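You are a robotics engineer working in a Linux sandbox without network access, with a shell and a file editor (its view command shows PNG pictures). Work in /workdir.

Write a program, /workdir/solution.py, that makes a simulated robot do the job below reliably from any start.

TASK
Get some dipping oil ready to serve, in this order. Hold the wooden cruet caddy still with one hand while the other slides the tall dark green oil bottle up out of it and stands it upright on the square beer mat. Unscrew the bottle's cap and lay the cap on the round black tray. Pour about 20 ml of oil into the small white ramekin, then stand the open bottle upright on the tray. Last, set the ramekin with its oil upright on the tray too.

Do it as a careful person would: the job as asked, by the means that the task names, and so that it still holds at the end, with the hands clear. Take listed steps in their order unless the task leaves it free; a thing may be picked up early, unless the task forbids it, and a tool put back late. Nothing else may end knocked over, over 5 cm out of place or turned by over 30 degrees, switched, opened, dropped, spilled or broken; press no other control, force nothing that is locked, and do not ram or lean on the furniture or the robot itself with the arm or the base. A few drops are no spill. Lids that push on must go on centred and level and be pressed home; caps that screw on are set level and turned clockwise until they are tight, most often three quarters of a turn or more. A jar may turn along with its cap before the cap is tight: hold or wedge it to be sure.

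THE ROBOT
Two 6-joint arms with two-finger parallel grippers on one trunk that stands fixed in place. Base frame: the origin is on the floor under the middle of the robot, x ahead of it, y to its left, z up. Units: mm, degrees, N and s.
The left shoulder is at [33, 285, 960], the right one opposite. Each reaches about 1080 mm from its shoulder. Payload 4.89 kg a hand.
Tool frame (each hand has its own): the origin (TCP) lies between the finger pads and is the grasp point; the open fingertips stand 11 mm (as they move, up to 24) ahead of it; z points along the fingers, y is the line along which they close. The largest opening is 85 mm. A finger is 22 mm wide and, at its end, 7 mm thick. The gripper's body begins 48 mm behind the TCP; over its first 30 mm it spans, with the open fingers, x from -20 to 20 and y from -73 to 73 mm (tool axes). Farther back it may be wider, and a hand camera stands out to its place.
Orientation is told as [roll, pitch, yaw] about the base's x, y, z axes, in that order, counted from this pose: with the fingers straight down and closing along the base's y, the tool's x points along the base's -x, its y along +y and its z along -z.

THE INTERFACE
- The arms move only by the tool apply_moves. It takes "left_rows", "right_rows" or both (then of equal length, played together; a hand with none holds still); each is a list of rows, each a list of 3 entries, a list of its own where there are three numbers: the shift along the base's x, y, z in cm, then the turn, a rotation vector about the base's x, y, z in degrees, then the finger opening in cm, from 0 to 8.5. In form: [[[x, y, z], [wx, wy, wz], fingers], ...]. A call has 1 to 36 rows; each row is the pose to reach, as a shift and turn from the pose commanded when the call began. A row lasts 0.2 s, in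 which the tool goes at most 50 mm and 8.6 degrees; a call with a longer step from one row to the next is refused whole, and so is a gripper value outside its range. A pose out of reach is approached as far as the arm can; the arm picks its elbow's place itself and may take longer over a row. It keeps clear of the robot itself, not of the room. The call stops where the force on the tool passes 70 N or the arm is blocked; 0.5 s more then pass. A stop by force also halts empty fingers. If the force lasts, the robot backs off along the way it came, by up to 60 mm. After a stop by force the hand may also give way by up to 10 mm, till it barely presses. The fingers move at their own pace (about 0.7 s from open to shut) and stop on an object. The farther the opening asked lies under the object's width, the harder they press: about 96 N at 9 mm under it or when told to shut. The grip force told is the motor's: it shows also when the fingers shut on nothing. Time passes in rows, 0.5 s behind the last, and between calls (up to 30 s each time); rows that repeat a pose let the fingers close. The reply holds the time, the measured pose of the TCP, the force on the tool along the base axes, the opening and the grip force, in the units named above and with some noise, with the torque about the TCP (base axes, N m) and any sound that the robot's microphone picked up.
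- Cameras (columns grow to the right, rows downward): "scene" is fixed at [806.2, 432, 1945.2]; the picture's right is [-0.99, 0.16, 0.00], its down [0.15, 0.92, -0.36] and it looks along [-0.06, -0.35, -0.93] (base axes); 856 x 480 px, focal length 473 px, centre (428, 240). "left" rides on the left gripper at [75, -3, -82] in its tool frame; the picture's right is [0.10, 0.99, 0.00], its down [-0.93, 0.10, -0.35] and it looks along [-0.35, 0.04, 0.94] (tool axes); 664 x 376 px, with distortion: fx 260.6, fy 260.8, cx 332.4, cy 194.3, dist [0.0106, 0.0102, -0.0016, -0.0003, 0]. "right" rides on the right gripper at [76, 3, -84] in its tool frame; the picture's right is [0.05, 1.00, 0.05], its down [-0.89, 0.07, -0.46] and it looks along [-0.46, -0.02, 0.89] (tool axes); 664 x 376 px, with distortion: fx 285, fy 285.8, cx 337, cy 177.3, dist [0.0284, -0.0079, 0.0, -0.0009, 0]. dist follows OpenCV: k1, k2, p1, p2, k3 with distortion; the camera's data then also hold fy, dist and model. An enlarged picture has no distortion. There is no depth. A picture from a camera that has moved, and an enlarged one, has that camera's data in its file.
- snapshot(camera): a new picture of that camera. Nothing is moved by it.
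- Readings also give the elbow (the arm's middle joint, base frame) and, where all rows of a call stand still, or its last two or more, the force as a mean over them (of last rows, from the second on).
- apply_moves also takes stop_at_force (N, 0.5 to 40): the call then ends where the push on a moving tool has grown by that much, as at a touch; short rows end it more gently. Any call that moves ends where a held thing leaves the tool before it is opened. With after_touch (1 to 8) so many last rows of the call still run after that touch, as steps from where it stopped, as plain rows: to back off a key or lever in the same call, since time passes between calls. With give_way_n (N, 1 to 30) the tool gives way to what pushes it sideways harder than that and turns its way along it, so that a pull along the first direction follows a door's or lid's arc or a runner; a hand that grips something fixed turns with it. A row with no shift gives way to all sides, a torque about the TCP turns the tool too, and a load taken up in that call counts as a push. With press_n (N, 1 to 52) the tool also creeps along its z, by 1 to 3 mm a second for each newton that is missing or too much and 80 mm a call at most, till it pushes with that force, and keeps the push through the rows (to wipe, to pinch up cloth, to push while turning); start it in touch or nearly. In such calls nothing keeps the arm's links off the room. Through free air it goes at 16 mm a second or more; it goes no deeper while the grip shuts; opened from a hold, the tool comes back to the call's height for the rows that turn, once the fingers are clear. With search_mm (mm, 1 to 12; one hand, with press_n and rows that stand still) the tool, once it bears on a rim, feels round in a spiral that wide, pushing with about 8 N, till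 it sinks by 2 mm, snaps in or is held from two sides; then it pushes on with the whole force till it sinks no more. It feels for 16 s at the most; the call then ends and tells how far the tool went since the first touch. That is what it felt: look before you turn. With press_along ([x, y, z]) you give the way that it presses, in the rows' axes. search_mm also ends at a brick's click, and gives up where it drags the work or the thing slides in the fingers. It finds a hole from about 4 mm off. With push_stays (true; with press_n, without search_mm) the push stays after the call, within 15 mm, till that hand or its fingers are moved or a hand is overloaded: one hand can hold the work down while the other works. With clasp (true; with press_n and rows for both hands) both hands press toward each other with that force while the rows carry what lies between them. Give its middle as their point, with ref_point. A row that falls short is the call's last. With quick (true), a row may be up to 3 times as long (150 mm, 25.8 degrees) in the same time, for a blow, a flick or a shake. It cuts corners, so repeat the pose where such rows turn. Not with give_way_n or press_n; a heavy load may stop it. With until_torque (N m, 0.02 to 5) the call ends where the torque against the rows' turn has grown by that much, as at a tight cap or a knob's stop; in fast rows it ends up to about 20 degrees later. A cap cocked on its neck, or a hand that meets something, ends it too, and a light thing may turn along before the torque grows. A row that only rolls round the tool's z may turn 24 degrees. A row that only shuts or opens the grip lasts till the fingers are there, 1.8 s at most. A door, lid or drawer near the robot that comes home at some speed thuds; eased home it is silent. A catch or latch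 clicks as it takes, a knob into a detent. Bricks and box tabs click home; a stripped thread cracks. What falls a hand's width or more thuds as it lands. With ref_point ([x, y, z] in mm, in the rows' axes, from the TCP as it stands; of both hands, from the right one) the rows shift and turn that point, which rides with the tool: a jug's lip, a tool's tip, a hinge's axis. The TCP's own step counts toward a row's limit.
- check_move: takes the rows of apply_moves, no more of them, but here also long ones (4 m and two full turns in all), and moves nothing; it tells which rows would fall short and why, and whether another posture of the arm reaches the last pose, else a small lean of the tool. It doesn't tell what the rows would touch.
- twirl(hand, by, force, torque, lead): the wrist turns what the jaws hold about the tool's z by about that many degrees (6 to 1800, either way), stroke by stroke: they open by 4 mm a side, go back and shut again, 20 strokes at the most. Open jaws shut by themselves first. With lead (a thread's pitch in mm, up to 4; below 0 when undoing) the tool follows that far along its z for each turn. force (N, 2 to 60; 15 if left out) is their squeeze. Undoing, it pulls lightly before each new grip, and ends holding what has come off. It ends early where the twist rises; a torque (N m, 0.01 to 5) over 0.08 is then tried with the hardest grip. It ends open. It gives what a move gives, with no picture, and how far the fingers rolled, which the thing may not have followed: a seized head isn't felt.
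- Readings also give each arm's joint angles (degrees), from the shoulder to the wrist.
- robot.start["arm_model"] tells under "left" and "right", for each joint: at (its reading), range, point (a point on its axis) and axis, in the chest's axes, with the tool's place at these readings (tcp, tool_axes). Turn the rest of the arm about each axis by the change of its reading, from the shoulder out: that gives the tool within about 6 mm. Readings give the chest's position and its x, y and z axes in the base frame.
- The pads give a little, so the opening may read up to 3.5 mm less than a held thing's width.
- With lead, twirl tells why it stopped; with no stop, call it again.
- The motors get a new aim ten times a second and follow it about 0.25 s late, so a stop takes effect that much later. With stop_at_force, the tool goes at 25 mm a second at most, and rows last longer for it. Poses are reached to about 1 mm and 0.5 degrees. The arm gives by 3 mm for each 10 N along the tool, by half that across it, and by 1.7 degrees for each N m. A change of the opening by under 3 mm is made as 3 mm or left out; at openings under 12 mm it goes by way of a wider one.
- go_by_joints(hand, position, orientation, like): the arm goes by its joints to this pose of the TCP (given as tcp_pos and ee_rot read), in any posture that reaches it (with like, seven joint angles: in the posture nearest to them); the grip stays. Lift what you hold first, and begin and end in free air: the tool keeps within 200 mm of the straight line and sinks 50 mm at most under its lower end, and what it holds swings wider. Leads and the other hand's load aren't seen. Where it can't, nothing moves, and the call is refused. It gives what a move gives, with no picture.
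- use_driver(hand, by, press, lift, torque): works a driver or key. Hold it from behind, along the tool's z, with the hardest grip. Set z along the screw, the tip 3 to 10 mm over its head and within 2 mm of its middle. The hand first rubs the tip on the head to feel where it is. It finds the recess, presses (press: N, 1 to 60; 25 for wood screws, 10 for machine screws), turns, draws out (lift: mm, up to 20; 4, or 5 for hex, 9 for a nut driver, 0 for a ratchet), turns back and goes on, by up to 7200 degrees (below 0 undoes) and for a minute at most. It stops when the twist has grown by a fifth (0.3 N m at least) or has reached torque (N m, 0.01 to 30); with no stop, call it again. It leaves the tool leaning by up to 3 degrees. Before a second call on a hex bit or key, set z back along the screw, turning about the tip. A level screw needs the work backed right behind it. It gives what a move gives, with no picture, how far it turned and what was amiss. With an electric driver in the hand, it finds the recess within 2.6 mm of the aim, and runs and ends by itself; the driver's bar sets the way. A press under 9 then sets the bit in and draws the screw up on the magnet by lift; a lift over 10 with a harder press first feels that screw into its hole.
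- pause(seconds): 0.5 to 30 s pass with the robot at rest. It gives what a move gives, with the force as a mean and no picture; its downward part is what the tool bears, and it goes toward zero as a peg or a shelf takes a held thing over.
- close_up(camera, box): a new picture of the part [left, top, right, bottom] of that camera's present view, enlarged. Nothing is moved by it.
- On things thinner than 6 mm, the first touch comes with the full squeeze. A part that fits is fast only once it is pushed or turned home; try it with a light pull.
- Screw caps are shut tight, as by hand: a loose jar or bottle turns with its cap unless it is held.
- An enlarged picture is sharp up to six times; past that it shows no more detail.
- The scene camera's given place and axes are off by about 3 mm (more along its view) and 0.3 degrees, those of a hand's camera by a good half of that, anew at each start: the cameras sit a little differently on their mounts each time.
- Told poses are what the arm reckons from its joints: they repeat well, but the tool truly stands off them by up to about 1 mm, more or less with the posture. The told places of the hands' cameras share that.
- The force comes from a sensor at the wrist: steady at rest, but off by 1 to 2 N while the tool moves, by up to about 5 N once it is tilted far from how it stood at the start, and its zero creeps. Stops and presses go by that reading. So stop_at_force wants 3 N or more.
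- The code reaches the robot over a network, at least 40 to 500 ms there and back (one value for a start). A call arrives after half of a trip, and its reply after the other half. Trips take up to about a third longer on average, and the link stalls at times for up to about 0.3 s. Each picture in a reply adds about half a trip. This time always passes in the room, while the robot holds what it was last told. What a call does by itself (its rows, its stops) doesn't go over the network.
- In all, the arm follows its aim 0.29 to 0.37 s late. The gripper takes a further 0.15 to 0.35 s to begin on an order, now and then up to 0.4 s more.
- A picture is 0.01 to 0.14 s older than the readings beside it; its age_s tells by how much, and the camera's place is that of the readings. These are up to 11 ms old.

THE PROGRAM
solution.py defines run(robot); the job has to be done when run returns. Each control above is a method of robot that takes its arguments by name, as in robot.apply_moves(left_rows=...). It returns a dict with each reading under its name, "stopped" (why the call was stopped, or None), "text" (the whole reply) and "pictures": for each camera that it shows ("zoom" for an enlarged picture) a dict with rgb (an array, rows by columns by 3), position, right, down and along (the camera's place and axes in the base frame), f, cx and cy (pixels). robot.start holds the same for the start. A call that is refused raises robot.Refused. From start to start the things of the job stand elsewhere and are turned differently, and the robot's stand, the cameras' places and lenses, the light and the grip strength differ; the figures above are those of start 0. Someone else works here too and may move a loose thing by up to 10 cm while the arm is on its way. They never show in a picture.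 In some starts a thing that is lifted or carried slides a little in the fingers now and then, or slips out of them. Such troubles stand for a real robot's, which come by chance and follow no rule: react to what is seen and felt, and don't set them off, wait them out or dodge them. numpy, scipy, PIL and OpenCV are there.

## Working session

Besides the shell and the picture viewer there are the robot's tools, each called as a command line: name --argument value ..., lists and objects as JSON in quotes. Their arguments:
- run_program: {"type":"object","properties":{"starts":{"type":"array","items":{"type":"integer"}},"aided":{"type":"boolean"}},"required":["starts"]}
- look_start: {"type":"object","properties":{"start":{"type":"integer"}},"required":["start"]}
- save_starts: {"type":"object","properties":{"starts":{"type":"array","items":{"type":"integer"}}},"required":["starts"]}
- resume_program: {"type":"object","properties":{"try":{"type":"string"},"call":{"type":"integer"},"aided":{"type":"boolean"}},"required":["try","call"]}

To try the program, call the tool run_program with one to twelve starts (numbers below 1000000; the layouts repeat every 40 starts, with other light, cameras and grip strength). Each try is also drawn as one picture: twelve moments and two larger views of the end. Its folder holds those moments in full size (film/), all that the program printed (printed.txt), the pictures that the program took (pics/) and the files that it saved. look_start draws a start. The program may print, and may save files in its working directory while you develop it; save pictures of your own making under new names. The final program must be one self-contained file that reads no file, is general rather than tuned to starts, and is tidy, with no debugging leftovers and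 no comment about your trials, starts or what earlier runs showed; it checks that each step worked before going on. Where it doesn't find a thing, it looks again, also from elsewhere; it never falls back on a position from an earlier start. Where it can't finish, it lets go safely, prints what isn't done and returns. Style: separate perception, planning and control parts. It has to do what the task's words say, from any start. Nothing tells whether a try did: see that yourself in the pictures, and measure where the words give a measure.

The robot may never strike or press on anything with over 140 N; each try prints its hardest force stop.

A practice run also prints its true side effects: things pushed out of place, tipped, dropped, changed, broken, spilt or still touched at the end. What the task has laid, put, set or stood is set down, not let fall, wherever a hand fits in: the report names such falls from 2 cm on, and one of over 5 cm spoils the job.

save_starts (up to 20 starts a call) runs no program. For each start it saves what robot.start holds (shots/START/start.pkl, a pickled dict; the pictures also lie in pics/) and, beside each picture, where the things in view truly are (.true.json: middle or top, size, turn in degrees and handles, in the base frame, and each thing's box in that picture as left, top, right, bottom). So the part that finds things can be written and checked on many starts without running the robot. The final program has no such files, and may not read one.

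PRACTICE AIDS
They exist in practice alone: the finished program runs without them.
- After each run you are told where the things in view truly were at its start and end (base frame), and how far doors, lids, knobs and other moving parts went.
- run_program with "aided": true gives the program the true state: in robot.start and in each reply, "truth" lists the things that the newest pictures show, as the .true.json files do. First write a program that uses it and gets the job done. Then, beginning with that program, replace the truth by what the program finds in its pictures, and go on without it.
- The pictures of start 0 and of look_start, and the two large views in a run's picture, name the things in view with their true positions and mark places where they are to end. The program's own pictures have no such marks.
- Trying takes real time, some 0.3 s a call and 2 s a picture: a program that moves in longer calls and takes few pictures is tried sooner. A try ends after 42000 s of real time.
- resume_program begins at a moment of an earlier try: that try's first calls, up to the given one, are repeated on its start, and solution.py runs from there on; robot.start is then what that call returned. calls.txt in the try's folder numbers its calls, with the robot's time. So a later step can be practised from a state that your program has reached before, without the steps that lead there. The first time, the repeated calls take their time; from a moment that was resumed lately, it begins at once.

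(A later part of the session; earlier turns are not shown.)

```bash
cd /workdir && cat parts/30_control.py parts/40_job.py
```

```text
# =============================================================================
# Control
# =============================================================================

MAX_ROWS, OPEN = 36, 85.0


def eased(waypoints, step, step_angle):
    """Poses along the legs between waypoints that start and end each leg slowly."""
    poses = []
    for leg in zip(waypoints[:-1], waypoints[1:]):
        fine, at = line(leg, step / 4, step_angle / 4), 0
        while at < len(fine) - 1:
            at += min(4, 1 + at, (len(fine) - at) // 2)
            poses.append(fine[at])
    return np.array(poses)


class Hands:
    """Moves the hands and keeps the world's picture of them up to date."""

    def __init__(self, robot, world):
        self.robot, self.world, self.reply = robot, world, robot.start
        self.fingers = {hand: OPEN for hand in HANDS}
        self.grips = {}

    def call(self, control, **arguments):
        self.reply = getattr(self.robot, control)(**arguments)
        self.world.update(self.reply)
        for hand, (name, _) in list(self.world.held.items()):
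            if self.fingers[hand] < self.grips[hand].width and self.world.openings[hand] < 0.35 * self.grips[hand].width:
                del self.world.held[hand]
                raise Slipped(hand, name)
        return self.reply["stopped"]

    def force(self, hand):
        return np.array(self.reply[hand + "_force"], float)

    def play(self, hand, poses, **options):
        """Sends a hand through poses, one to a row; returns why it stopped early, if it did."""
        for first in range(0, len(poses), MAX_ROWS):
            here, part = self.world.tools[hand], np.asarray(poses[first:first + MAX_ROWS])
            rows = [[(shift / 10).tolist(), spin.tolist(), self.fingers[hand] / 10]
                    for shift, spin in zip(origin(part) - origin(here), turn_between(here, part))]
            stopped = self.call("apply_moves", **{hand + "_rows": rows}, **options)
            if stopped:
                return stopped
        return None

    def follow(self, hand, poses, **options):
        stopped = self.play(hand, poses, **options)
        here = self.world.tools[hand]
        if norm(origin(here) - origin(poses[-1])) > 6.0 or norm(turn_between(here, poses[-1])) > 3.5:
            raise Failure(f"the {hand} hand did not arrive ({stopped or 'it fell short'})")

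    def trace(self, hand, path, step=10.0, **options):
        """Follows a path closely, from where the hand is."""
        fine = line([self.world.tools[hand], *path], step / 8, 0.5)
        self.follow(hand, fine[::-8][::-1], **options)

    def travel(self, hand, goal, opening=None):
        """Takes a hand to a pose by a clear way."""
        world = self.world
        gear = world.gear(hand)
        if opening is not None:
            self.fingers[hand] = min(opening, self.fingers[hand])
            gear = np.vstack([gear, gripper_balls(opening)]) if opening > world.openings[hand] else gripper_balls(opening)
        space = Space(world, hand, others=world.arm_balls(OTHER[hand]))
        poses = eased(Router(space, world.tools[hand], goal, gear).find(), *((32.0, 6.0) if hand in world.held else (44.0, 7.5)))
        self.follow(hand, poses)
        if opening is not None and opening > self.fingers[hand]:
            self.set_fingers(hand, opening)

    def set_fingers(self, hand, opening):
        self.fingers[hand] = opening
        self.play(hand, [self.world.tools[hand]] * 2)

    def close_on(self, hand, grip):
        self.set_fingers(hand, 0.0)
        if not -4.5 < self.world.openings[hand] - grip.width < 4.0:
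            raise Failure(f"the {hand} hand missed the {grip.thing}")
        self.hold(hand, grip)

    def hold(self, hand, grip):
        self.grips[hand] = grip
        self.world.held[hand] = grip.thing, grip.pose
        self.world.update(self.reply)

    def lower(self, hand, drop):
        """Lowers a load that is expected to land after drop until it is felt to."""
        floor, last = origin(self.world.tools[hand])[2] - drop, np.inf
        for _ in range(4):
            left = origin(self.world.tools[hand])[2] - floor
            heights = np.r_[np.arange(left - 4.0, 8.0, -4.0), np.arange(min(left - 1.5, 8.0), -20.0, -1.5)]
            if not self.play(hand, slide(EZ, heights - left) @ self.world.tools[hand], stop_at_force=4.0):
                break
            left = origin(self.world.tools[hand])[2] - floor
            if left < 6.0 or last - left < 2.0:
                return
            last = left
        raise Failure(f"the {self.grips[hand].thing} did not land")

    def release(self, hand):
        """Opens the fingers and draws the hand straight back."""
        grip = self.grips[hand]
        self.world.held.pop(hand, None)
        self.set_fingers(hand, grip.opening)
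        self.trace(hand, [self.world.tools[hand] @ slide(EZ, -grip.reach)], 14.0)

    def unscrew(self, hand):
        """Turns the cap between the fingers until it comes off; tells whether it did."""
        for _ in range(3):
            stopped = self.call("twirl", hand=hand, by=-900.0, force=30.0, torque=2.5, lead=-3.0)
            holding = self.world.openings[hand] < CAP_GRIP.width + 1.5
            self.fingers[hand] = CAP_GRIP.width + (-5.0 if holding else 8.0)
            if holding:
                return self.world.openings[hand] > CAP_GRIP.width - 4.5
        return False


# =============================================================================
# The job
# =============================================================================

OIL_WANTED, OIL_ENOUGH = 20.0, 17.5
MOVED = 14.0        # a thing that is found farther than this from where it was needs a new plan
ATTEMPTS = 4


def displacement(before, after, point):
    return norm(transform(after @ inverse(before), point[None])[0] - point)


class Job:
    """The steps of the job; each takes up the work wherever an earlier attempt left it."""

    def __init__(self, robot):
        self.world = World(robot.start)
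        self.eyes, self.hands = Eyes(robot, self.world), Hands(robot, self.world)
        self.caddy_places = []      # where the caddy was slid from
        self.oil = 0.0

    # ---- getting about and looking

    def free_hands(self):
        return [hand for hand in HANDS if hand not in self.world.held]

    def stand_back(self, hand, sweep=NO_BALLS):
        """Takes a free hand to a lookout that is clear of the other arm and of what that will sweep."""
        goal = plan_lookout(self.world, hand, np.vstack([sweep, self.world.arm_balls(OTHER[hand])]))
        if norm(origin(goal) - origin(self.world.tools[hand])) > 10.0:
            self.hands.travel(hand, goal, OPEN)

    def go_to(self, stance, goal, opening=None):
        if OTHER[stance.hand] not in self.world.held:
            self.stand_back(OTHER[stance.hand], stance.sweep(Space(self.world, stance.hand)))
        self.hands.travel(stance.hand, goal, opening)

    def look_around(self, target, without=()):
        """Takes the free hands to one view of a target after another, pausing at each."""
        for elevation, distance in ((45.0, 400.0), (65.0, 480.0), (35.0, 600.0)):
            for hand in self.free_hands():
                space = Space(self.world, hand, others=self.world.arm_balls(OTHER[hand]))
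                sight_space = Space(self.world, hand, without, self.world.arm_balls(OTHER[hand]))
                poses, merits = viewpoints(sight_space, target + 40.0 * EZ, [distance], [elevation], 10.0)
                merits = space.rate(poses[:, None], gripper_balls(OPEN), merits)
                if np.isfinite(merits.max()):
                    self.hands.travel(hand, poses[merits.argmax()], OPEN)
                    yield hand

    def find(self, name):
        """Brings a thing's pose up to date, from other viewpoints if need be."""
        if self.eyes.locate(name):
            return
        middle = transform(self.world.poses[name], self.eyes.outline(name).middle[None])[0]
        if not any(self.eyes.locate(name, 160.0) for _ in self.look_around(middle, (name, "caddy", "bottle"))):
            raise Failure(f"the {name} is not to be seen")

    def survey(self):
        world, eyes = self.world, self.eyes
        names = ("mat", "tray", "ramekin", "caddy")
        world.poses, world.table, eyes.scene_error = {}, None, np.zeros(3)
        world.table_z = USUAL_TABLE_HEIGHT
        overview = eyes.snapshot("scene")
        for name in names[:3]:
            world.poses.update((name, pose) for pose in eyes.scan(overview, name)[:1])
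        world.middle = np.mean([origin(pose) for pose in world.poses.values()], 0)
        world.poses = {}
        for hand in HANDS:
            self.stand_back(hand)

        views, groups = [eyes.snapshot(camera) for camera in ("scene", *HANDS)], {}
        for name in names:
            elsewhere = (eyes.snapshot(hand) for hand in self.look_around(world.middle + 250.0 * EZ, names))
            groups[name] = eyes.discover(name, chain(views, elsewhere))
            if not groups[name]:
                raise Failure(f"the {name} is not to be seen")
        eyes.chart(groups, views)
        elsewhere = self.look_around(world.position("caddy") + 180.0 * EZ, names)
        if not any(eyes.discover_bottle() for _ in chain([None], elsewhere)):
            raise Failure("the bottle is not to be seen")

    # ---- taking and setting down

    def take(self, name, plan):
        """Grips a thing as planned, following it if it is moved, and lifts it; returns the hand."""
        world, hands = self.world, self.hands
        for _ in range(ATTEMPTS):
            stance, before = plan(), world.poses[name]
            self.go_to(stance, stance.way_in[0], stance.grip.opening)
            self.find(name)
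            stayed = norm(origin(world.tools[stance.hand]) - origin(stance.way_in[0])) < MOVED
            if stayed and displacement(before, world.poses[name], origin(stance.path[0])) < MOVED:
                break
        else:
            raise Failure(f"the {name} does not stay where it was seen")
        stance = stance.moved(world.poses[name] @ inverse(before))
        try:
            hands.trace(stance.hand, stance.way_in[::6], 5.0, stop_at_force=12.0)
            hands.close_on(stance.hand, stance.grip)
        except Failure:
            hands.set_fingers(stance.hand, stance.grip.opening)
            hands.trace(stance.hand, stance.way_in[:1])
            raise
        if len(stance.path) > 1:
            hands.trace(stance.hand, stance.path[1:])
        return stance.hand

    def put(self, hand, plan, support=None):
        """Sets a hand's load down as planned, following the support if it is moved."""
        world, hands = self.world, self.hands
        name = hands.grips[hand].thing
        for _ in range(ATTEMPTS):
            stance, before = plan(), world.poses.get(support)
            self.go_to(stance, stance.path[-1])
            if support is None:
                break
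            self.eyes.locate(support)
            shift = world.position(support) - origin(before)
            if norm(shift) < MOVED:
                stance = stance.moved(frame(shift))
                hands.trace(hand, stance.path[-1:])
                break
        else:
            raise Failure(f"the {support} does not stay where it was seen")
        hands.lower(hand, LIFT)
        hands.release(hand)
        world.poses[name] = frame(origin(stance.place))

    def relay(self, name, next_hand, grips):
        """Moves a thing, with whichever hand can, to where the next hand can take it with one of the grips."""
        world = self.world
        hand = world.holder(name) or self.take(name, lambda: best(
            [way for free in self.free_hands() for way in carrying(world, free, GRIPS[name], table_spots(world, name))],
            f"take the {name}"))
        self.put(hand, lambda: plan_relay(world, hand, self.hands.grips[hand], next_hand, grips))

    def fetch(self, name, hand, grips, positions):
        """Gets a thing into a hand, with a grip that can set it down at one of the positions."""
        world = self.world
        if world.holder(name) != hand:
            if world.holder(name) or not carrying(world, hand, grips, positions()):
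                self.relay(name, hand, grips)
            self.take(name, lambda: best(carrying(world, hand, grips, positions()), f"take the {name}"))

    def on_tray(self, name):
        return norm((self.world.position(name) - self.world.position("tray"))[:2]) < tray_room(self.world, name)

    def bring_to_tray(self, name, grips):
        world, hands = self.world, self.hands
        spots = lambda: tray_spots(world, name)
        if world.holder(name) or not self.on_tray(name):
            self.find("tray")
            hand = world.holder(name)
            if hand is None:
                self.find(name)
                ways = [way for hand in HANDS for way in carrying(world, hand, grips, spots())]
                hand = ranked(ways)[0].hand if ways else tray_hand(world)
            elif not stances(Space(world, hand), hands.grips[hand], spots()):
                hand = OTHER[hand]
            self.fetch(name, hand, grips, spots)
            self.put(hand, lambda: plan_tray_place(world, hand, hands.grips[hand]), "tray")
        self.find(name)
        self.find("tray")
        if not self.on_tray(name):
            raise Failure(f"the {name} is not on the tray")

    # ---- the steps

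    def slide_caddy(self, goal):
        hand = self.take("caddy", lambda: best(caddy_slides(self.world, goal), "slide the caddy"))
        self.hands.release(hand)
        self.world.set_pose("caddy", goal)
        self.find("caddy")

    def steady_caddy(self):
        """Takes hold of the caddy, after sliding it round if both hands cannot get at it; returns the hand."""
        world = self.world
        if world.holder("caddy"):
            self.hands.release(world.holder("caddy"))
        if not steadying_holds(world):
            self.caddy_places.append(world.poses["caddy"])
            self.slide_caddy(plan_caddy_place(world))
        return self.take("caddy", lambda: best(steadying_holds(world), "hold the caddy"))

    def put_caddy_back(self):
        while self.caddy_places:
            self.slide_caddy(self.caddy_places[-1])
            self.caddy_places.pop()

    def bottle_to_mat(self):
        world, hands = self.world, self.hands
        on_mat = lambda: norm((world.position("bottle") - world.position("mat"))[:2]) < MAT_HALF - 28.0
        hand = world.holder("bottle")
        if hand is None and world.bottle_in_caddy():
            taker = OTHER[self.steady_caddy()]
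            hand = self.take("bottle", lambda: best(extractions(world, taker), "draw out the bottle"))
        elif hand is None and not on_mat():
            hand = self.take("bottle", lambda: best(
                [way for free in self.free_hands() for way in carrying(world, free, NECK_GRIPS, mat_spots(world))],
                "take the bottle"))
        if hand:
            self.eyes.locate("mat")
            self.put(hand, lambda: best(mat_stances(Space(world, hand), hands.grips[hand]), "reach the mat"), "mat")
        if world.holder("caddy"):
            hands.release(world.holder("caddy"))
        self.find("bottle")
        self.find("mat")
        if not on_mat():
            raise Failure("the bottle is not on the mat")

    def grip_bottle(self):
        """Gets the bottle's body into the hand that is not on the tray's side, and returns that hand."""
        hand = OTHER[tray_hand(self.world)]
        self.fetch("bottle", hand, BODY_GRIPS, lambda: self.world.position("bottle"))
        return hand

    def unscrew_cap(self):
        world, hands = self.world, self.hands
        holder = self.grip_bottle()
        opener = OTHER[holder]
        stance = plan_unscrewing(world, holder, hands.grips[holder])
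        self.go_to(stance, stance.path[0])
        stance = best(cap_stances(Space(world, opener, ["bottle"]), world.poses["bottle"]), "reach the cap")
        hands.travel(opener, stance.way_in[0], CAP_GRIP.opening)
        world.poses["cap"] = stance.place
        if not self.eyes.locate("cap", 30.0, 1):
            raise Failure("the cap is not to be seen")
        stance = stance.moved(world.poses["cap"] @ inverse(stance.place))
        hands.trace(opener, stance.way_in[::6], 5.0, stop_at_force=8.0)
        if not hands.unscrew(opener):
            raise Failure("the cap did not come off")
        world.capped = False
        hands.hold(opener, CAP_GRIP)
        hands.trace(opener, [slide(EZ, 45.0) @ world.tools[opener]], 8.0)
        roll = world.arms[opener].posture(world.tools[opener])[0][5] * world.arms[opener].sign
        hands.follow(opener, world.tools[opener] @ turn(EZ, np.linspace(0.0, -roll, 12)))

    def cap_to_tray(self):
        self.bring_to_tray("cap", [CAP_GRIP])

    def pour_oil(self):
        world, hands = self.world, self.hands
        hand = self.grip_bottle()
        watcher = OTHER[hand]
        self.stand_back(watcher)
        self.find("ramekin")
        if not pourings(world, hand):
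            self.relay("bottle", hand, BODY_GRIPS)
            self.relay("ramekin", hand, RIM_GRIPS)
            self.grip_bottle()
        before, pouring = world.position("ramekin"), best(pourings(world, hand), "pour into the ramekin")
        hands.travel(hand, pouring.poses(world, POUR_TILTS[0]))
        hands.travel(watcher, plan_watch(world, pouring)[0], OPEN)
        tilt = 60.0
        try:
            hands.trace(hand, pouring.poses(world, np.arange(POUR_TILTS[0], tilt + 1, 4.0)), 20.0)
            self.find("ramekin")
            if norm(world.position("ramekin") - before) > MOVED:
                raise Failure("the ramekin was moved")
            gauge = OilGauge(self.eyes, watcher)
            gauge.read()
            while self.oil < OIL_ENOUGH:
                tilt = self.trickle(pouring, gauge, tilt)
                hands.play(hand, pouring.poses(world, tilt - np.array([3.0, 6.0, 8.0] + [8.0] * 6)))
                self.oil = gauge.read()
        finally:
            tilt = angle_between(world.poses["bottle"][:3, 2], EZ)
            hands.trace(hand, pouring.poses(world, np.linspace(tilt, POUR_TILTS[0], 12)), 20.0)

    def trickle(self, pouring, gauge, tilt):
        """Leans the bottle on in small steps while little runs out, until the rest is on its way."""
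        readings = []
        self.hands.trace(pouring.hand, pouring.poses(self.world, [tilt]))
        while True:
            readings.append(gauge.read())
            recent = readings[-3:]
            gain = (recent[-1] - recent[0]) / max(len(recent) - 1, 1)
            if readings[-1] + 1.5 * gain >= OIL_WANTED:
                return tilt
            if readings[-1] < 0.1 or len(readings) > 3 and gain < 0.25:
                tilt += np.interp(tilt, (60.0, 72.0, 79.0, 83.0), (6.0, 3.0, 1.1, 0.55))
                if tilt > POUR_TILTS[-1]:
                    raise Failure("no more oil comes")
                self.hands.play(pouring.hand, pouring.poses(self.world, [tilt] * 6))
                readings = []
            else:
                time.sleep(0.5)

    def bottle_to_tray(self):
        self.bring_to_tray("bottle", BODY_GRIPS)

    def ramekin_to_tray(self):
        self.bring_to_tray("ramekin", RIM_GRIPS)

    def clear_hands(self):
        for hand in sorted(self.free_hands(), key=lambda hand: -origin(self.world.tools[hand])[0]):
            self.stand_back(hand)


def run(robot):
    job = Job(robot)
    steps = [("find the things", job.survey),
             ("stand the bottle on the beer mat", job.bottle_to_mat),
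             ("leave the caddy in its place", job.put_caddy_back),
             ("unscrew the cap", job.unscrew_cap),
             ("lay the cap on the tray", job.cap_to_tray),
             ("pour the oil", job.pour_oil),
             ("stand the bottle on the tray", job.bottle_to_tray),
             ("set the ramekin on the tray", job.ramekin_to_tray),
             ("take the hands away", job.clear_hands)]
    for index, (what, step) in enumerate(steps):
        for _ in range(ATTEMPTS):
            try:
                step()
                break
            except (Failure, robot.Refused) as trouble:
                print(f"Trying to {what}: {trouble}")
        else:
            print("Not done:", "; ".join(what for what, _ in steps[index:]))
            return
    print(f"Done, with about {job.oil:.0f} ml of oil in the ramekin.")
```

```bash
cd /workdir && cat parts/20_plan.py
```

```text
# =============================================================================
# Planning
# =============================================================================

FAR = 45.0                  # clearances are not told apart beyond this
LEAST_CLEARANCE, ROUTE_CLEARANCE, ARM_GAP, LINK_PADDING = 2.0, 22.0, 16.0, 6.0
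ROOM_START, ROOM_HALF_WIDTH = 350.0, 700.0     # ahead of the robot the arms stay this near the work
MAX_JOINT_STEP = 30.0
LIFT = 36.0


def joint_steps(angles):
    return np.abs(np.diff(angles, axis=-2, prepend=angles[..., :1, :])).max(-1)


class Space:
    """The room as one arm has to move in it; others are the balls of the other arm."""

    def __init__(self, world, hand, without=(), others=None):
        if others is None:
            others = world.arm_balls(OTHER[hand]) if OTHER[hand] in world.held else NO_BALLS
        load = world.held.get(hand, ())[:1]
        balls = np.vstack([world.thing_balls((*without, *load)), world.clutter, others + (0, 0, 0, ARM_GAP)])
        fine = balls[:, 3] <= GRAIN
        self.fine, self.coarse = cKDTree(balls[fine, :3]), balls[~fine]
        self.world, self.hand, self.arm = world, hand, world.arms[hand]

    def distance(self, balls):
        """The gap between each of the balls and the nearest obstacle on the table."""
        points, radii = balls[..., :3].reshape(-1, 3), balls[..., 3].ravel()
        gaps = self.fine.query(points, distance_upper_bound=FAR + 55.0)[0] - GRAIN
        for first in range(0, len(points) if len(self.coarse) else 0, 4000):
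            part = slice(first, first + 4000)
            gaps[part] = np.minimum(gaps[part], (cdist(points[part], self.coarse[:, :3]) - self.coarse[:, 3]).min(1))
        return np.minimum(gaps - radii, FAR).reshape(balls.shape[:-1])

    def sweep(self, poses, gear):
        """The balls of the arm and its gear at tool poses."""
        return np.concatenate([self.arm.posture(poses)[1] + (0, 0, 0, LINK_PADDING), placed(poses, gear)], -2)

    def clearance(self, poses, gear):
        balls = self.sweep(poses, gear)
        x, y, z, radius = np.moveaxis(balls, -1, 0)
        inside = np.minimum(z - self.world.table_z - 3.0, ROOM_HALF_WIDTH - np.abs(y - self.world.middle[1]))
        return np.minimum(self.distance(balls), np.maximum(inside, ROOM_START - x) - radius).min(-1)

    def leeway(self, paths):
        """The least leeway of the joints along paths (..., N, 4, 4); below zero where they jump."""
        angles = self.arm.posture(paths)[0]
        return np.where(joint_steps(angles) < MAX_JOINT_STEP, self.arm.leeway(angles), -1.0).min(-1)

    def rate(self, paths, gear, merits=0.0):
        """Adds to the merits of paths (K, N, 4, 4) for room and ease; -inf if they cannot be followed."""
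        leeway = self.leeway(paths)
        merits = np.where(leeway > 0, merits + np.interp(leeway, (0, 12, 45), (0, 9, 15)), -np.inf)
        alive = np.isfinite(merits)
        if alive.any():
            room = self.clearance(paths[alive], gear).min(-1)
            merits[alive] += np.where(room > LEAST_CLEARANCE, np.interp(room, (0, 12, FAR), (0, 24, 36)), -np.inf)
        return merits


class Router:
    """Finds a clear way between two tool poses; a load never leans more than it does at the ends."""

    def __init__(self, space, start, goal, gear):
        self.space, self.ends, self.gear = space, np.array([start, goal]), gear
        self.end_room = space.clearance(self.ends, gear) - 2.5
        self.end_leeway = min(space.leeway(self.ends[:, None]).min() - 1.0, 0.0)
        self.chance = np.random.default_rng(0)

    def advance(self, a, b):
        """The poses of the straight way from a to b as far as it is clear, and whether all of it is."""
        path = line([a, b], 12.0, 3.5)
        angles = self.space.arm.posture(path)[0]
        good = (self.space.arm.leeway(angles) > self.end_leeway) & (joint_steps(angles) < MAX_JOINT_STEP)
        apart = norm(origin(path)[:, None] - origin(self.ends))
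        needed = np.minimum((self.end_room + 0.12 * apart).min(-1), ROUTE_CLEARANCE)
        for first in range(0, len(path), 12):
            part = slice(first, first + 12)
            good[part] &= self.space.clearance(path[part], self.gear) >= needed[part]
            if not good[part].all():
                return path[:max(good.argmin() - 1, 1)], False
        return path, True

    def grow(self, tree, target):
        """Extends a tree, a list of (pose, parent), toward a pose; returns the new branch and whether it got there."""
        marks = np.array([0 * EZ, -200.0 * EZ, 100.0 * EX])
        gaps = norm(transform(np.array([pose for pose, _ in tree]), marks) - transform(target, marks)).sum(-1)
        node = tree[gaps.argmin()]
        path, arrived = self.advance(node[0], target)
        if len(path) > 1:
            node = (path[-1], node)
            tree.append(node)
        branch = []
        while node:
            branch.append(node[0])
            node = node[1]
        return branch, arrived

    def straighten(self, way):
        for _ in range(3):
            fine, way = line(way[::-1], 50.0, 15.0), [way[-1]]
            while len(fine) > 1:
                reached = next((i for i in range(len(fine) - 1, 1, -1) if self.advance(fine[0], fine[i])[1]), 1)
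                way, fine = way + [fine[reached]], fine[reached:]
        return np.array(way[::-1])

    def find(self):
        """Waypoints, from random trees that grow from both ends, ever wider and higher."""
        if self.advance(*self.ends)[1]:
            return self.ends
        trees = [[(end, None)] for end in self.ends]
        for count in range(1500):
            scatter, height = min(70.0 + 0.5 * count, 200.0), min(40.0 + 2.0 * count, 480.0)
            via = blend(*self.ends, self.chance.uniform(-0.25, 1.25, 1).clip(0, 1))[0]
            shift = (*self.chance.normal(0, scatter, 2) * self.chance.uniform(0.1, 1.2), self.chance.uniform(0, height))
            via = frame(origin(via) + shift, (turn(EZ, self.chance.normal(0, scatter / 7)) @ via)[:3, :3])
            first, _ = self.grow(trees[count % 2], via)
            second, joined = self.grow(trees[1 - count % 2], first[0])
            if joined:
                way = first[::-1] + second[1:]
                return self.straighten(way[::-1] if count % 2 else way)
        raise Failure(f"the {self.space.hand} hand finds no clear way")


@dataclass
class Grip:
    """A way to hold a thing: the tool's pose in the thing's frame, and the fingers open and shut."""
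    thing: str
    pose: np.ndarray
    opening: float
    width: float
    reach: float = 65.0     # length of the straight way in

    @property
    def gear(self):
        return np.vstack([gripper_balls(self.width), placed(inverse(self.pose), SOLIDS[self.thing])])


def pinch(point, yaw, pitch, depth):
    """The tool pose that has a point between its pads, depth ahead of the TCP."""
    return frame(point) @ tool_axes(yaw, pitch) @ slide(EZ, -depth)


NECK_GRIPS = [Grip("bottle", pinch(height * EZ, 0, pitch, 8), 46.0, 22.0)
              for height, pitch in product((238, 255, 270), (20, 30))]
BODY_GRIPS = [Grip("bottle", pinch(120 * EZ, 0, 25, 3), 85.0, 54.0, 75.0)]
RIM_GRIPS = [Grip("ramekin", pinch((0, 42.0 * side, RAMEKIN_HEIGHT - 8), 0, pitch, 14), 32.0, 8.0, 50.0)
             for side, pitch in product((1, -1), (44, 55, 72))]
CAP_GRIP = Grip("cap", pinch(CAP_HEIGHT * EZ, 0, 90, 4), 54.0, 28.0, 50.0)
GRIPS = {"bottle": NECK_GRIPS[2:4] + BODY_GRIPS, "ramekin": RIM_GRIPS, "cap": [CAP_GRIP]}
POST_GRIPS = [Grip("caddy", pinch((0, 80.0 * side, height), yaw, pitch, 13), 34.0, 2 * ROD_RADIUS, 55.0)
              for side, height, pitch, yaw in product((1, -1), (125, 170, 220), (20, 38), range(0, 360, 10))]
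WALL_GRIPS = [Grip("caddy", pinch(point, azimuth(way * along), pitch, 15), 27.0, CADDY_BOARD, 45.0)
              for point, along in zip(*resample(rectangle(*(CADDY_HALF - CADDY_BOARD / 2), CADDY_WALL - 7), 22.0))
              for way, pitch in product((1, -1), (36, 48, 65))]


@dataclass
class Stance:
    """How a hand takes a thing or sets it down: the path begins at the grip and lifts the thing clear."""
    merit: float
    hand: str
    grip: Grip
    path: np.ndarray

    @property
    def way_in(self):
        return way_in(self.path[0], self.grip.reach)

    @property
    def place(self):
        return self.path[0] @ inverse(self.grip.pose)

    def moved(self, change):
        return replace(self, path=change @ self.path)

    def sweep(self, space):
        return np.vstack([*space.sweep(self.way_in[::2], gripper_balls(self.grip.opening)),
                          *space.sweep(line(self.path, 30.0, 8.0), self.grip.gear)])


def way_in(poses, reach):
    return poses[..., None, :, :] @ slide(EZ, np.linspace(-reach, 0.0, 7))


def best(options, wanted):
    """The option with the highest merit."""
    choice = max(options, key=lambda option: option.merit, default=None)
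    if choice is None:
        raise Failure("no way was found to " + wanted)
    return choice


def ranked(options):
    return sorted(options, key=lambda option: -option.merit)


def stances(space, grip, positions, step=10.0):
    """All ways to hold a round thing that stands upright at one of the positions."""
    poses = (frame(np.reshape(positions, (-1, 1, 3))) @ turn(EZ, np.arange(-150.0, 150.1, step)) @ grip.pose)
    poses = poses.reshape(-1, 4, 4)
    poses = poses[space.leeway(poses[:, None]) > 0]
    lifts = slide(EZ, (0.0, LIFT)) @ poses[:, None]
    merits = space.rate(lifts[:, 1:], grip.gear, space.rate(way_in(poses, grip.reach)[:, ::2], gripper_balls(grip.opening)))
    return [Stance(merit / 2, space.hand, grip, lift) for merit, lift in zip(merits, lifts) if np.isfinite(merit)]


def favour_direct(space, start, ends):
    """The stances, with less merit for those that the load cannot be carried straight to."""
    paths = np.array([blend(start, end.path[-1], np.linspace(0.1, 0.9, 9)) for end in ends])
    blocked = np.isinf(space.rate(paths, ends[0].grip.gear + (0, 0, 0, 16.0))) if ends else []
    return [replace(end, merit=end.merit - 10.0 * detour) for end, detour in zip(ends, blocked)]


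def carrying(world, hand, grips, positions):
    """Ways to take a thing from where it is with a grip that can also set it down at one of the positions."""
    name = grips[0].thing
    space, options = Space(world, hand, [name]), []
    for grip in grips:
        takes = ranked(stances(space, grip, world.position(name), 5.0))
        ends = favour_direct(space, takes[0].path[-1], stances(space, grip, positions, 25.0)) if takes else []
        if ends:
            end = max(stance.merit for stance in ends)
            options += [replace(take, merit=min(take.merit, end) + 0.2 * take.merit) for take in takes]
    return options


def extractions(world, hand):
    """Ways to draw the bottle out of the caddy: straight up, or leaning to pass under the handle."""
    space, foot = Space(world, hand, ["bottle"]), world.position("bottle")
    through = world.poses["caddy"][:3, 0]
    yaws, options = np.arange(-120.0, 120.1, 5.0), []
    for grip in NECK_GRIPS:
        ends = mat_stances(space, grip)
        poses = upright(foot, yaws) @ grip.pose
        merits = space.rate(way_in(poses, grip.reach), gripper_balls(grip.opening))
        alive = np.isfinite(merits) & bool(ends)
        free_part = SOLIDS["bottle"][SOLIDS["bottle"][:, 2] > 130.0]
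        gear = np.vstack([gripper_balls(grip.width), placed(inverse(grip.pose), free_part)])
        for lean, away in ((0, -heading(yaws[alive])), (0, -through), (13, through), (18, through)):
            tip = frame(foot + 8.0 * EZ) @ turn(np.cross(EZ, through), lean) @ frame(-foot)
            rise = line([np.eye(4), tip, slide(EZ, 98.0) @ tip]) @ poses[alive, None]
            leave = frame(np.linspace(10.0, 90.0, 9)[:, None] * away[..., None, :]) @ rise[:, -1:]
            rated = space.rate(leave, grip.gear, space.rate(rise, gear, merits[alive]))
            options += [Stance((merit + max(end.merit for end in ends)) / 4 - 0.3 * lean, hand, grip, path)
                        for merit, path in zip(rated, np.concatenate([rise, leave], 1)) if np.isfinite(merit)]
    return options


def caddy_holds(world, hand, grips, others=NO_BALLS):
    """Ways to pinch the caddy with grips of one kind, clear of the others, balls of the other arm."""
    poses = world.poses["caddy"] @ np.array([grip.pose for grip in grips])
    merits = Space(world, hand, others=NO_BALLS).rate(way_in(poses, grips[0].reach)[:, ::2], gripper_balls(grips[0].opening))
    merits = Space(world, hand, ["caddy"], others).rate(poses[:, None], gripper_balls(grips[0].width), merits)
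    return [Stance(merit / 2, hand, grip, pose[None])
            for merit, grip, pose in zip(merits, grips, poses) if np.isfinite(merit)]


def steadying_holds(world):
    """The holds on the caddy that leave the other hand a way to bring the bottle to the mat."""
    options = []
    for hand in HANDS:
        space, tried = Space(world, hand, ["bottle"]), []
        for take in ranked(extractions(world, hand)):
            wrist = origin(take.path[0] @ slide(EZ, -200.0))
            if len(tried) < 4 and all(norm(wrist - other) > 45.0 for other in tried):
                tried.append(wrist)
                end = best(mat_stances(space, take.grip), "reach the mat")
                sweep = np.vstack([take.sweep(space), end.sweep(space)])
                options += [replace(hold, merit=(hold.merit + 3 * take.merit) / 4 - 4.0 * (hand == tray_hand(world)))
                            for hold in caddy_holds(world, OTHER[hand], POST_GRIPS, sweep)
                            or caddy_holds(world, OTHER[hand], WALL_GRIPS, sweep)]
    return options


def caddy_slides(world, goal):
    """Ways to slide the caddy to a pose, held by its wall."""
    track = blend(world.poses["caddy"], goal, np.linspace(0.0, 1.0, 7))
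    border = transform(track, resample(FOOTPRINTS["caddy"], 8.0)[0])
    gaps = np.min([outside_hull(world.footprint(name), border) for name in ("mat", "tray", "ramekin")]
                  + [cKDTree(world.clutter[:, :2]).query(border[..., :2])[0]], (0, 2))
    if gaps.min() < min(gaps[0] - 1.0, 14.0) or outside_hull(world.table, origin(goal)) > -45.0:
        return []
    options = []
    for hand in HANDS:
        space = Space(world, hand, ["caddy", *world.riders("caddy")])
        for hold in ranked(caddy_holds(world, hand, WALL_GRIPS))[:40]:
            path = track @ hold.grip.pose
            merit = space.rate(path[None], gripper_balls(hold.grip.opening), hold.merit)[0]
            if np.isfinite(merit) and space.leeway(way_in(path[-1], hold.grip.reach)) > 0:
                options.append(replace(hold, merit=merit, path=path))
    return options


def plan_caddy_place(world):
    """The least turn and shift of the caddy that brings it and the bottle within reach of both hands."""
    caddy = world.poses["caddy"]
    nearer = azimuth(world.arms[OTHER[tray_hand(world)]].base - origin(caddy))
    shifts = [0 * EX] + [length * heading(nearer + aside) for length, aside in product((35, 70, 105, 140), (-70, -35, 0, 35))]
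    for shift, angle in sorted(product(shifts, spread(75.0, 15.0)), key=lambda move: norm(move[0]) + 0.6 * abs(move[1])):
        goal = frame(shift) @ caddy @ turn(EZ, angle)
        if caddy_slides(world, goal) and any(hold.merit > 36.0 for hold in steadying_holds(world.imagine("caddy", goal))):
            return goal
    raise Failure("no way was found to hold the caddy and draw out the bottle")


def vacant(world, name, positions, gap, support=None):
    """The positions at which a thing would keep a gap from the other things."""
    radius, keep = norm(FOOTPRINTS[name]).max(), np.ones(len(positions), bool)
    for other in set(world.poses) - {name, support}:
        keep &= outside_hull(world.footprint(other), positions) > radius + gap
    return positions[keep & (cKDTree(world.clutter[:, :2]).query(positions[:, :2])[0] > radius + gap)]


def mat_spots(world):
    return world.position("mat") + np.vstack([MAT_THICKNESS * EZ, ring(13.0, MAT_THICKNESS, 7)[0]])


def mat_stances(space, grip):
    """Ways to stand the bottle on the mat, off its middle only for the sake of reach."""
    spots = mat_spots(space.world)
    return stances(space, grip, spots[:1], 5.0) or stances(space, grip, spots[1:], 5.0)


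def tray_room(world, name):
    """How far from the tray's middle a thing may be, standing on its flat floor."""
    return TRAY_RADIUS * norm(world.poses["tray"][:3, 0]) - norm(FOOTPRINTS[name]).max() - 16.0


def tray_spots(world, name):
    room = tray_room(world, name) - 22.0
    positions = np.vstack([ring(room, TRAY_FLOOR, 18)[0], ring(room / 2, TRAY_FLOOR, 7)[0]]) + world.position("tray")
    return vacant(world, name, positions, 22.0, "tray")


def table_spots(world, name):
    """The free places on the table that both arms reach most easily."""
    positions = grid(TABLE_X[::4], TABLE_Y[::4], [world.table_z])
    positions = positions[outside_hull(world.table, positions) < -norm(FOOTPRINTS[name]).max()]
    positions = vacant(world, name, positions, 18.0)
    stretch = np.max([norm(positions - arm.base) for arm in world.arms.values()], 0)
    return positions[np.argsort(stretch)[:60:2]]


def tray_hand(world):
    return min(HANDS, key=lambda hand: norm(world.position("tray") - world.arms[hand].base))


def ramekin_prospect(world):
    """The merit of the best way to get the ramekin onto the tray, straight or by passing it on."""
    spots, grips = tray_spots(world, "ramekin")[::2], RIM_GRIPS[::3]
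    merits = [way.merit for hand in HANDS for way in carrying(world, hand, grips, spots)]
    space = Space(world, tray_hand(world), ["ramekin"])
    return max(merits or [end.merit - 10.0 for grip in grips for end in stances(space, grip, spots, 25.0)], default=-100.0)


def plan_tray_place(world, hand, grip):
    """Where to set a thing on the tray so that there is still a way to set down the ramekin."""
    space, options = Space(world, hand), []
    ends = favour_direct(space, world.tools[hand], stances(space, grip, tray_spots(world, grip.thing), 12.0))
    for end in ranked(replace(end, merit=end.merit - 0.01 * norm(origin(end.path[0] - world.tools[hand]))) for end in ends):
        if grip.thing == "ramekin":
            return end
        if len(options) < 6 and all(norm(origin(end.place - other.place)) > 70.0 for other in options):
            options.append(replace(end, merit=end.merit + ramekin_prospect(world.imagine(grip.thing, end.place))))
    return best(options, f"set the {grip.thing} on the tray")


def plan_relay(world, hand, grip, next_hand, grips):
    """Where to set a thing down on the table for the next hand to take it with one of the grips."""
    options = []
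    giver, taker = Space(world, hand), Space(world, next_hand, [grip.thing], NO_BALLS)
    for spot in table_spots(world, grip.thing):
        takes = [take.merit for other in grips for take in stances(taker, other, spot, 20.0)]
        options += [Stance(min(give.merit, max(takes)) + 0.2 * give.merit, hand, grip, give.path)
                    for give in stances(giver, grip, spot) if takes]
    return best(options, f"pass on the {grip.thing}")


def over_cap(bottle, yaw):
    """The tool pose(s) that grip the cap of a bottle."""
    return bottle @ upright((CAP_TOP - CAP_HEIGHT) * EZ, yaw - yaw_of(bottle)) @ CAP_GRIP.pose


def cap_stances(space, bottle):
    """Ways to take hold of the cap with room for the wrist to go round."""
    poses = over_cap(bottle, np.arange(-180.0, 180.0, 10.0))
    pose = poses[np.abs(space.arm.posture(poses)[0][:, 5]).argmin()]
    gear = np.vstack(placed(turn(EZ, np.arange(0.0, 360.0, 45.0)), gripper_balls(CAP_GRIP.opening)))
    merit = space.rate(way_in(pose, CAP_GRIP.reach)[None, ::6], gear)[0]
    return [Stance(merit, space.hand, CAP_GRIP, way_in(pose, LIFT)[::-6])] if np.isfinite(merit) else []


def plan_unscrewing(world, hand, grip):
    """Where to hold the bottle, just over the table, for the other hand to reach its cap from above."""
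    holder, opener = Space(world, hand), Space(world, OTHER[hand], ["bottle"], NO_BALLS)
    spots = grid(TABLE_X[::4], TABLE_Y[::4], [world.table_z + 30.0])
    stretch = norm((spots - opener.arm.base)[:, :2])
    spots = vacant(world, "bottle", spots[(stretch > 600.0) & (stretch < 800.0)], 15.0, "mat")
    costs = 0.15 * np.maximum(outside_hull(world.table, spots) + 20.0, 0) + 0.02 * norm(spots - holder.arm.base)
    options = []
    for index in np.argsort(costs):
        if len(options) < 10 and cap_stances(opener, frame(spots[index])):
            poses = upright(spots[index], np.arange(-120.0, 120.1, 10.0)) @ grip.pose
            merits = holder.rate(poses[:, None], grip.gear) - costs[index]
            if np.isfinite(merits.max()):
                pose = poses[merits.argmax()]
                beside = Space(world, OTHER[hand], ["bottle"], holder.sweep(pose, gripper_balls(grip.width)))
                options += [Stance(merits.max() + stance.merit, hand, grip, pose[None])
                            for stance in cap_stances(beside, frame(spots[index]))]
    return best(options, "bring the cap within reach")


POUR_TILTS = np.arange(40.0, 105.0, 4.0)


@dataclass
class Pouring:
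    """A way to pour: the tool keeps a yaw and a pitch, and rolls to one side."""
    merit: float
    hand: str
    yaw: float
    pitch: float
    side: int

    def poses(self, world, tilts):
        """Tool poses that lean the bottle by these angles with its mouth low over the ramekin."""
        bottle = inverse(world.held[self.hand][1])
        rolls = self.side * np.arange(0.0, 171.0, 2.0)
        leans = angle_between((tool_axes(self.yaw, self.pitch, rolls) @ bottle)[:, :3, 2], EZ)
        tools = tool_axes(self.yaw, self.pitch, np.interp(tilts, leans, rolls))
        along = (tools @ bottle)[..., :3, 2]
        rise, run = along[..., 2], norm(along[..., :2])
        height = np.maximum(RAMEKIN_HEIGHT + 32.0, TRAY_RIM + 10.0 + 27.0 * run + BOTTLE_HEIGHT * rise)
        mouth = world.position("ramekin") + height[..., None] * EZ - 9.0 * unit(along * (1, 1, 0))
        return frame(mouth - origin(tools @ bottle) - BOTTLE_HEIGHT * along) @ tools


def viewpoints(space, target, distances, elevations, width):
    """Tool poses from which the hand's camera has a clear sight of a target, with their merits."""
    distance, elevation, yaw = grid(distances, elevations, np.arange(-170.0, 180.0, 10.0)).T
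    eyes = target + distance[:, None] * -tool_axes(yaw, elevation)[:, :3, 2]
    axes = tool_axes(yaw, elevation + 10.0)
    poses = frame(eyes - origin(axes @ space.arm.mount)) @ axes
    merits = space.rate(poses[:, None], gripper_balls(85.0), np.where(origin(poses)[:, 0] > ROOM_START, 0.0, -np.inf))
    alive, share = np.isfinite(merits), np.linspace(0.03, 0.9, 30)
    rays = balls_at(target + share[:, None] * (eyes[alive, None] - target), width * (1 - share))
    merits[alive] += np.where(space.distance(rays).min(-1) > 0, -0.04 * distance[alive], -np.inf)
    return poses, merits


def plan_watch(world, pouring):
    """The pose, with its merit, from which the free hand best sees the oil rise in the ramekin."""
    poses = pouring.poses(world, POUR_TILTS[::2])
    sweep = Space(world, pouring.hand).sweep(poses, world.gear(pouring.hand))
    target = world.position("ramekin") + 8.0 * EZ
    watcher = OTHER[pouring.hand]
    sight_space = Space(world, watcher, ["ramekin", "bottle"], np.vstack(sweep[5:8]))
    views, merits = viewpoints(sight_space, target, (240, 330, 440, 580, 740), (40, 48, 56), 26.0)
    merits = Space(world, watcher, ["bottle"], np.vstack(sweep)).rate(views[:, None], gripper_balls(85.0), merits)
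    body = origin(poses[6] @ inverse(world.held[pouring.hand][1])) - target
    merits += 0.3 * np.minimum(np.abs(wrap(azimuth(origin(views) - target) - azimuth(body))), 70.0)
    return views[merits.argmax()], merits.max()


def pourings(world, hand):
    """The best few ways to pour that the other hand can watch."""
    ways = [Pouring(0.0, hand, *way) for way in product(range(-130, 131, 10), (25, 35, 45, 55), (1, -1))]
    paths = np.array([way.poses(world, POUR_TILTS) for way in ways])
    merits, options = Space(world, hand, ["ramekin"]).rate(paths, world.gear(hand)), []
    for index in np.argsort(-merits)[:np.isfinite(merits).sum()]:
        way = ways[index]
        if sum(np.isfinite(option.merit) for option in options) < 5 and not any(
                way.side == other.side and abs(way.yaw - other.yaw) < 15 for other in options):
            way.merit = merits[index] + 0.4 * plan_watch(world, way)[1]
            options.append(way)
    return [way for way in options if np.isfinite(way.merit)]


def plan_lookout(world, hand, others):
    """A pose back from the table, out of the other arm's way, from which the hand overlooks the work."""
    side = -world.arms[hand].sign
    positions = grid((420, 500), world.middle[1] + side * np.arange(140.0, 600.0, 60.0),
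                     world.table_z + np.array([480.0, 600.0]))
    poses = frame(positions) @ tool_axes(azimuth(world.middle + 100.0 * EX - positions), 62.0)
    usual = np.array([500.0, 0.6 * world.middle[1] + side * 330.0, world.table_z + 480.0])
    merits = 8.0 * (norm(positions - origin(world.tools[hand])) < 10.0) - 0.03 * norm(positions - usual)
    merits = Space(world, hand, others=others + (0, 0, 0, 25.0)).rate(poses[:, None], gripper_balls(85.0), merits)
    if not np.isfinite(merits.max()):
        raise Failure(f"the {hand} hand finds no place to wait")
    return poses[merits.argmax()]
```

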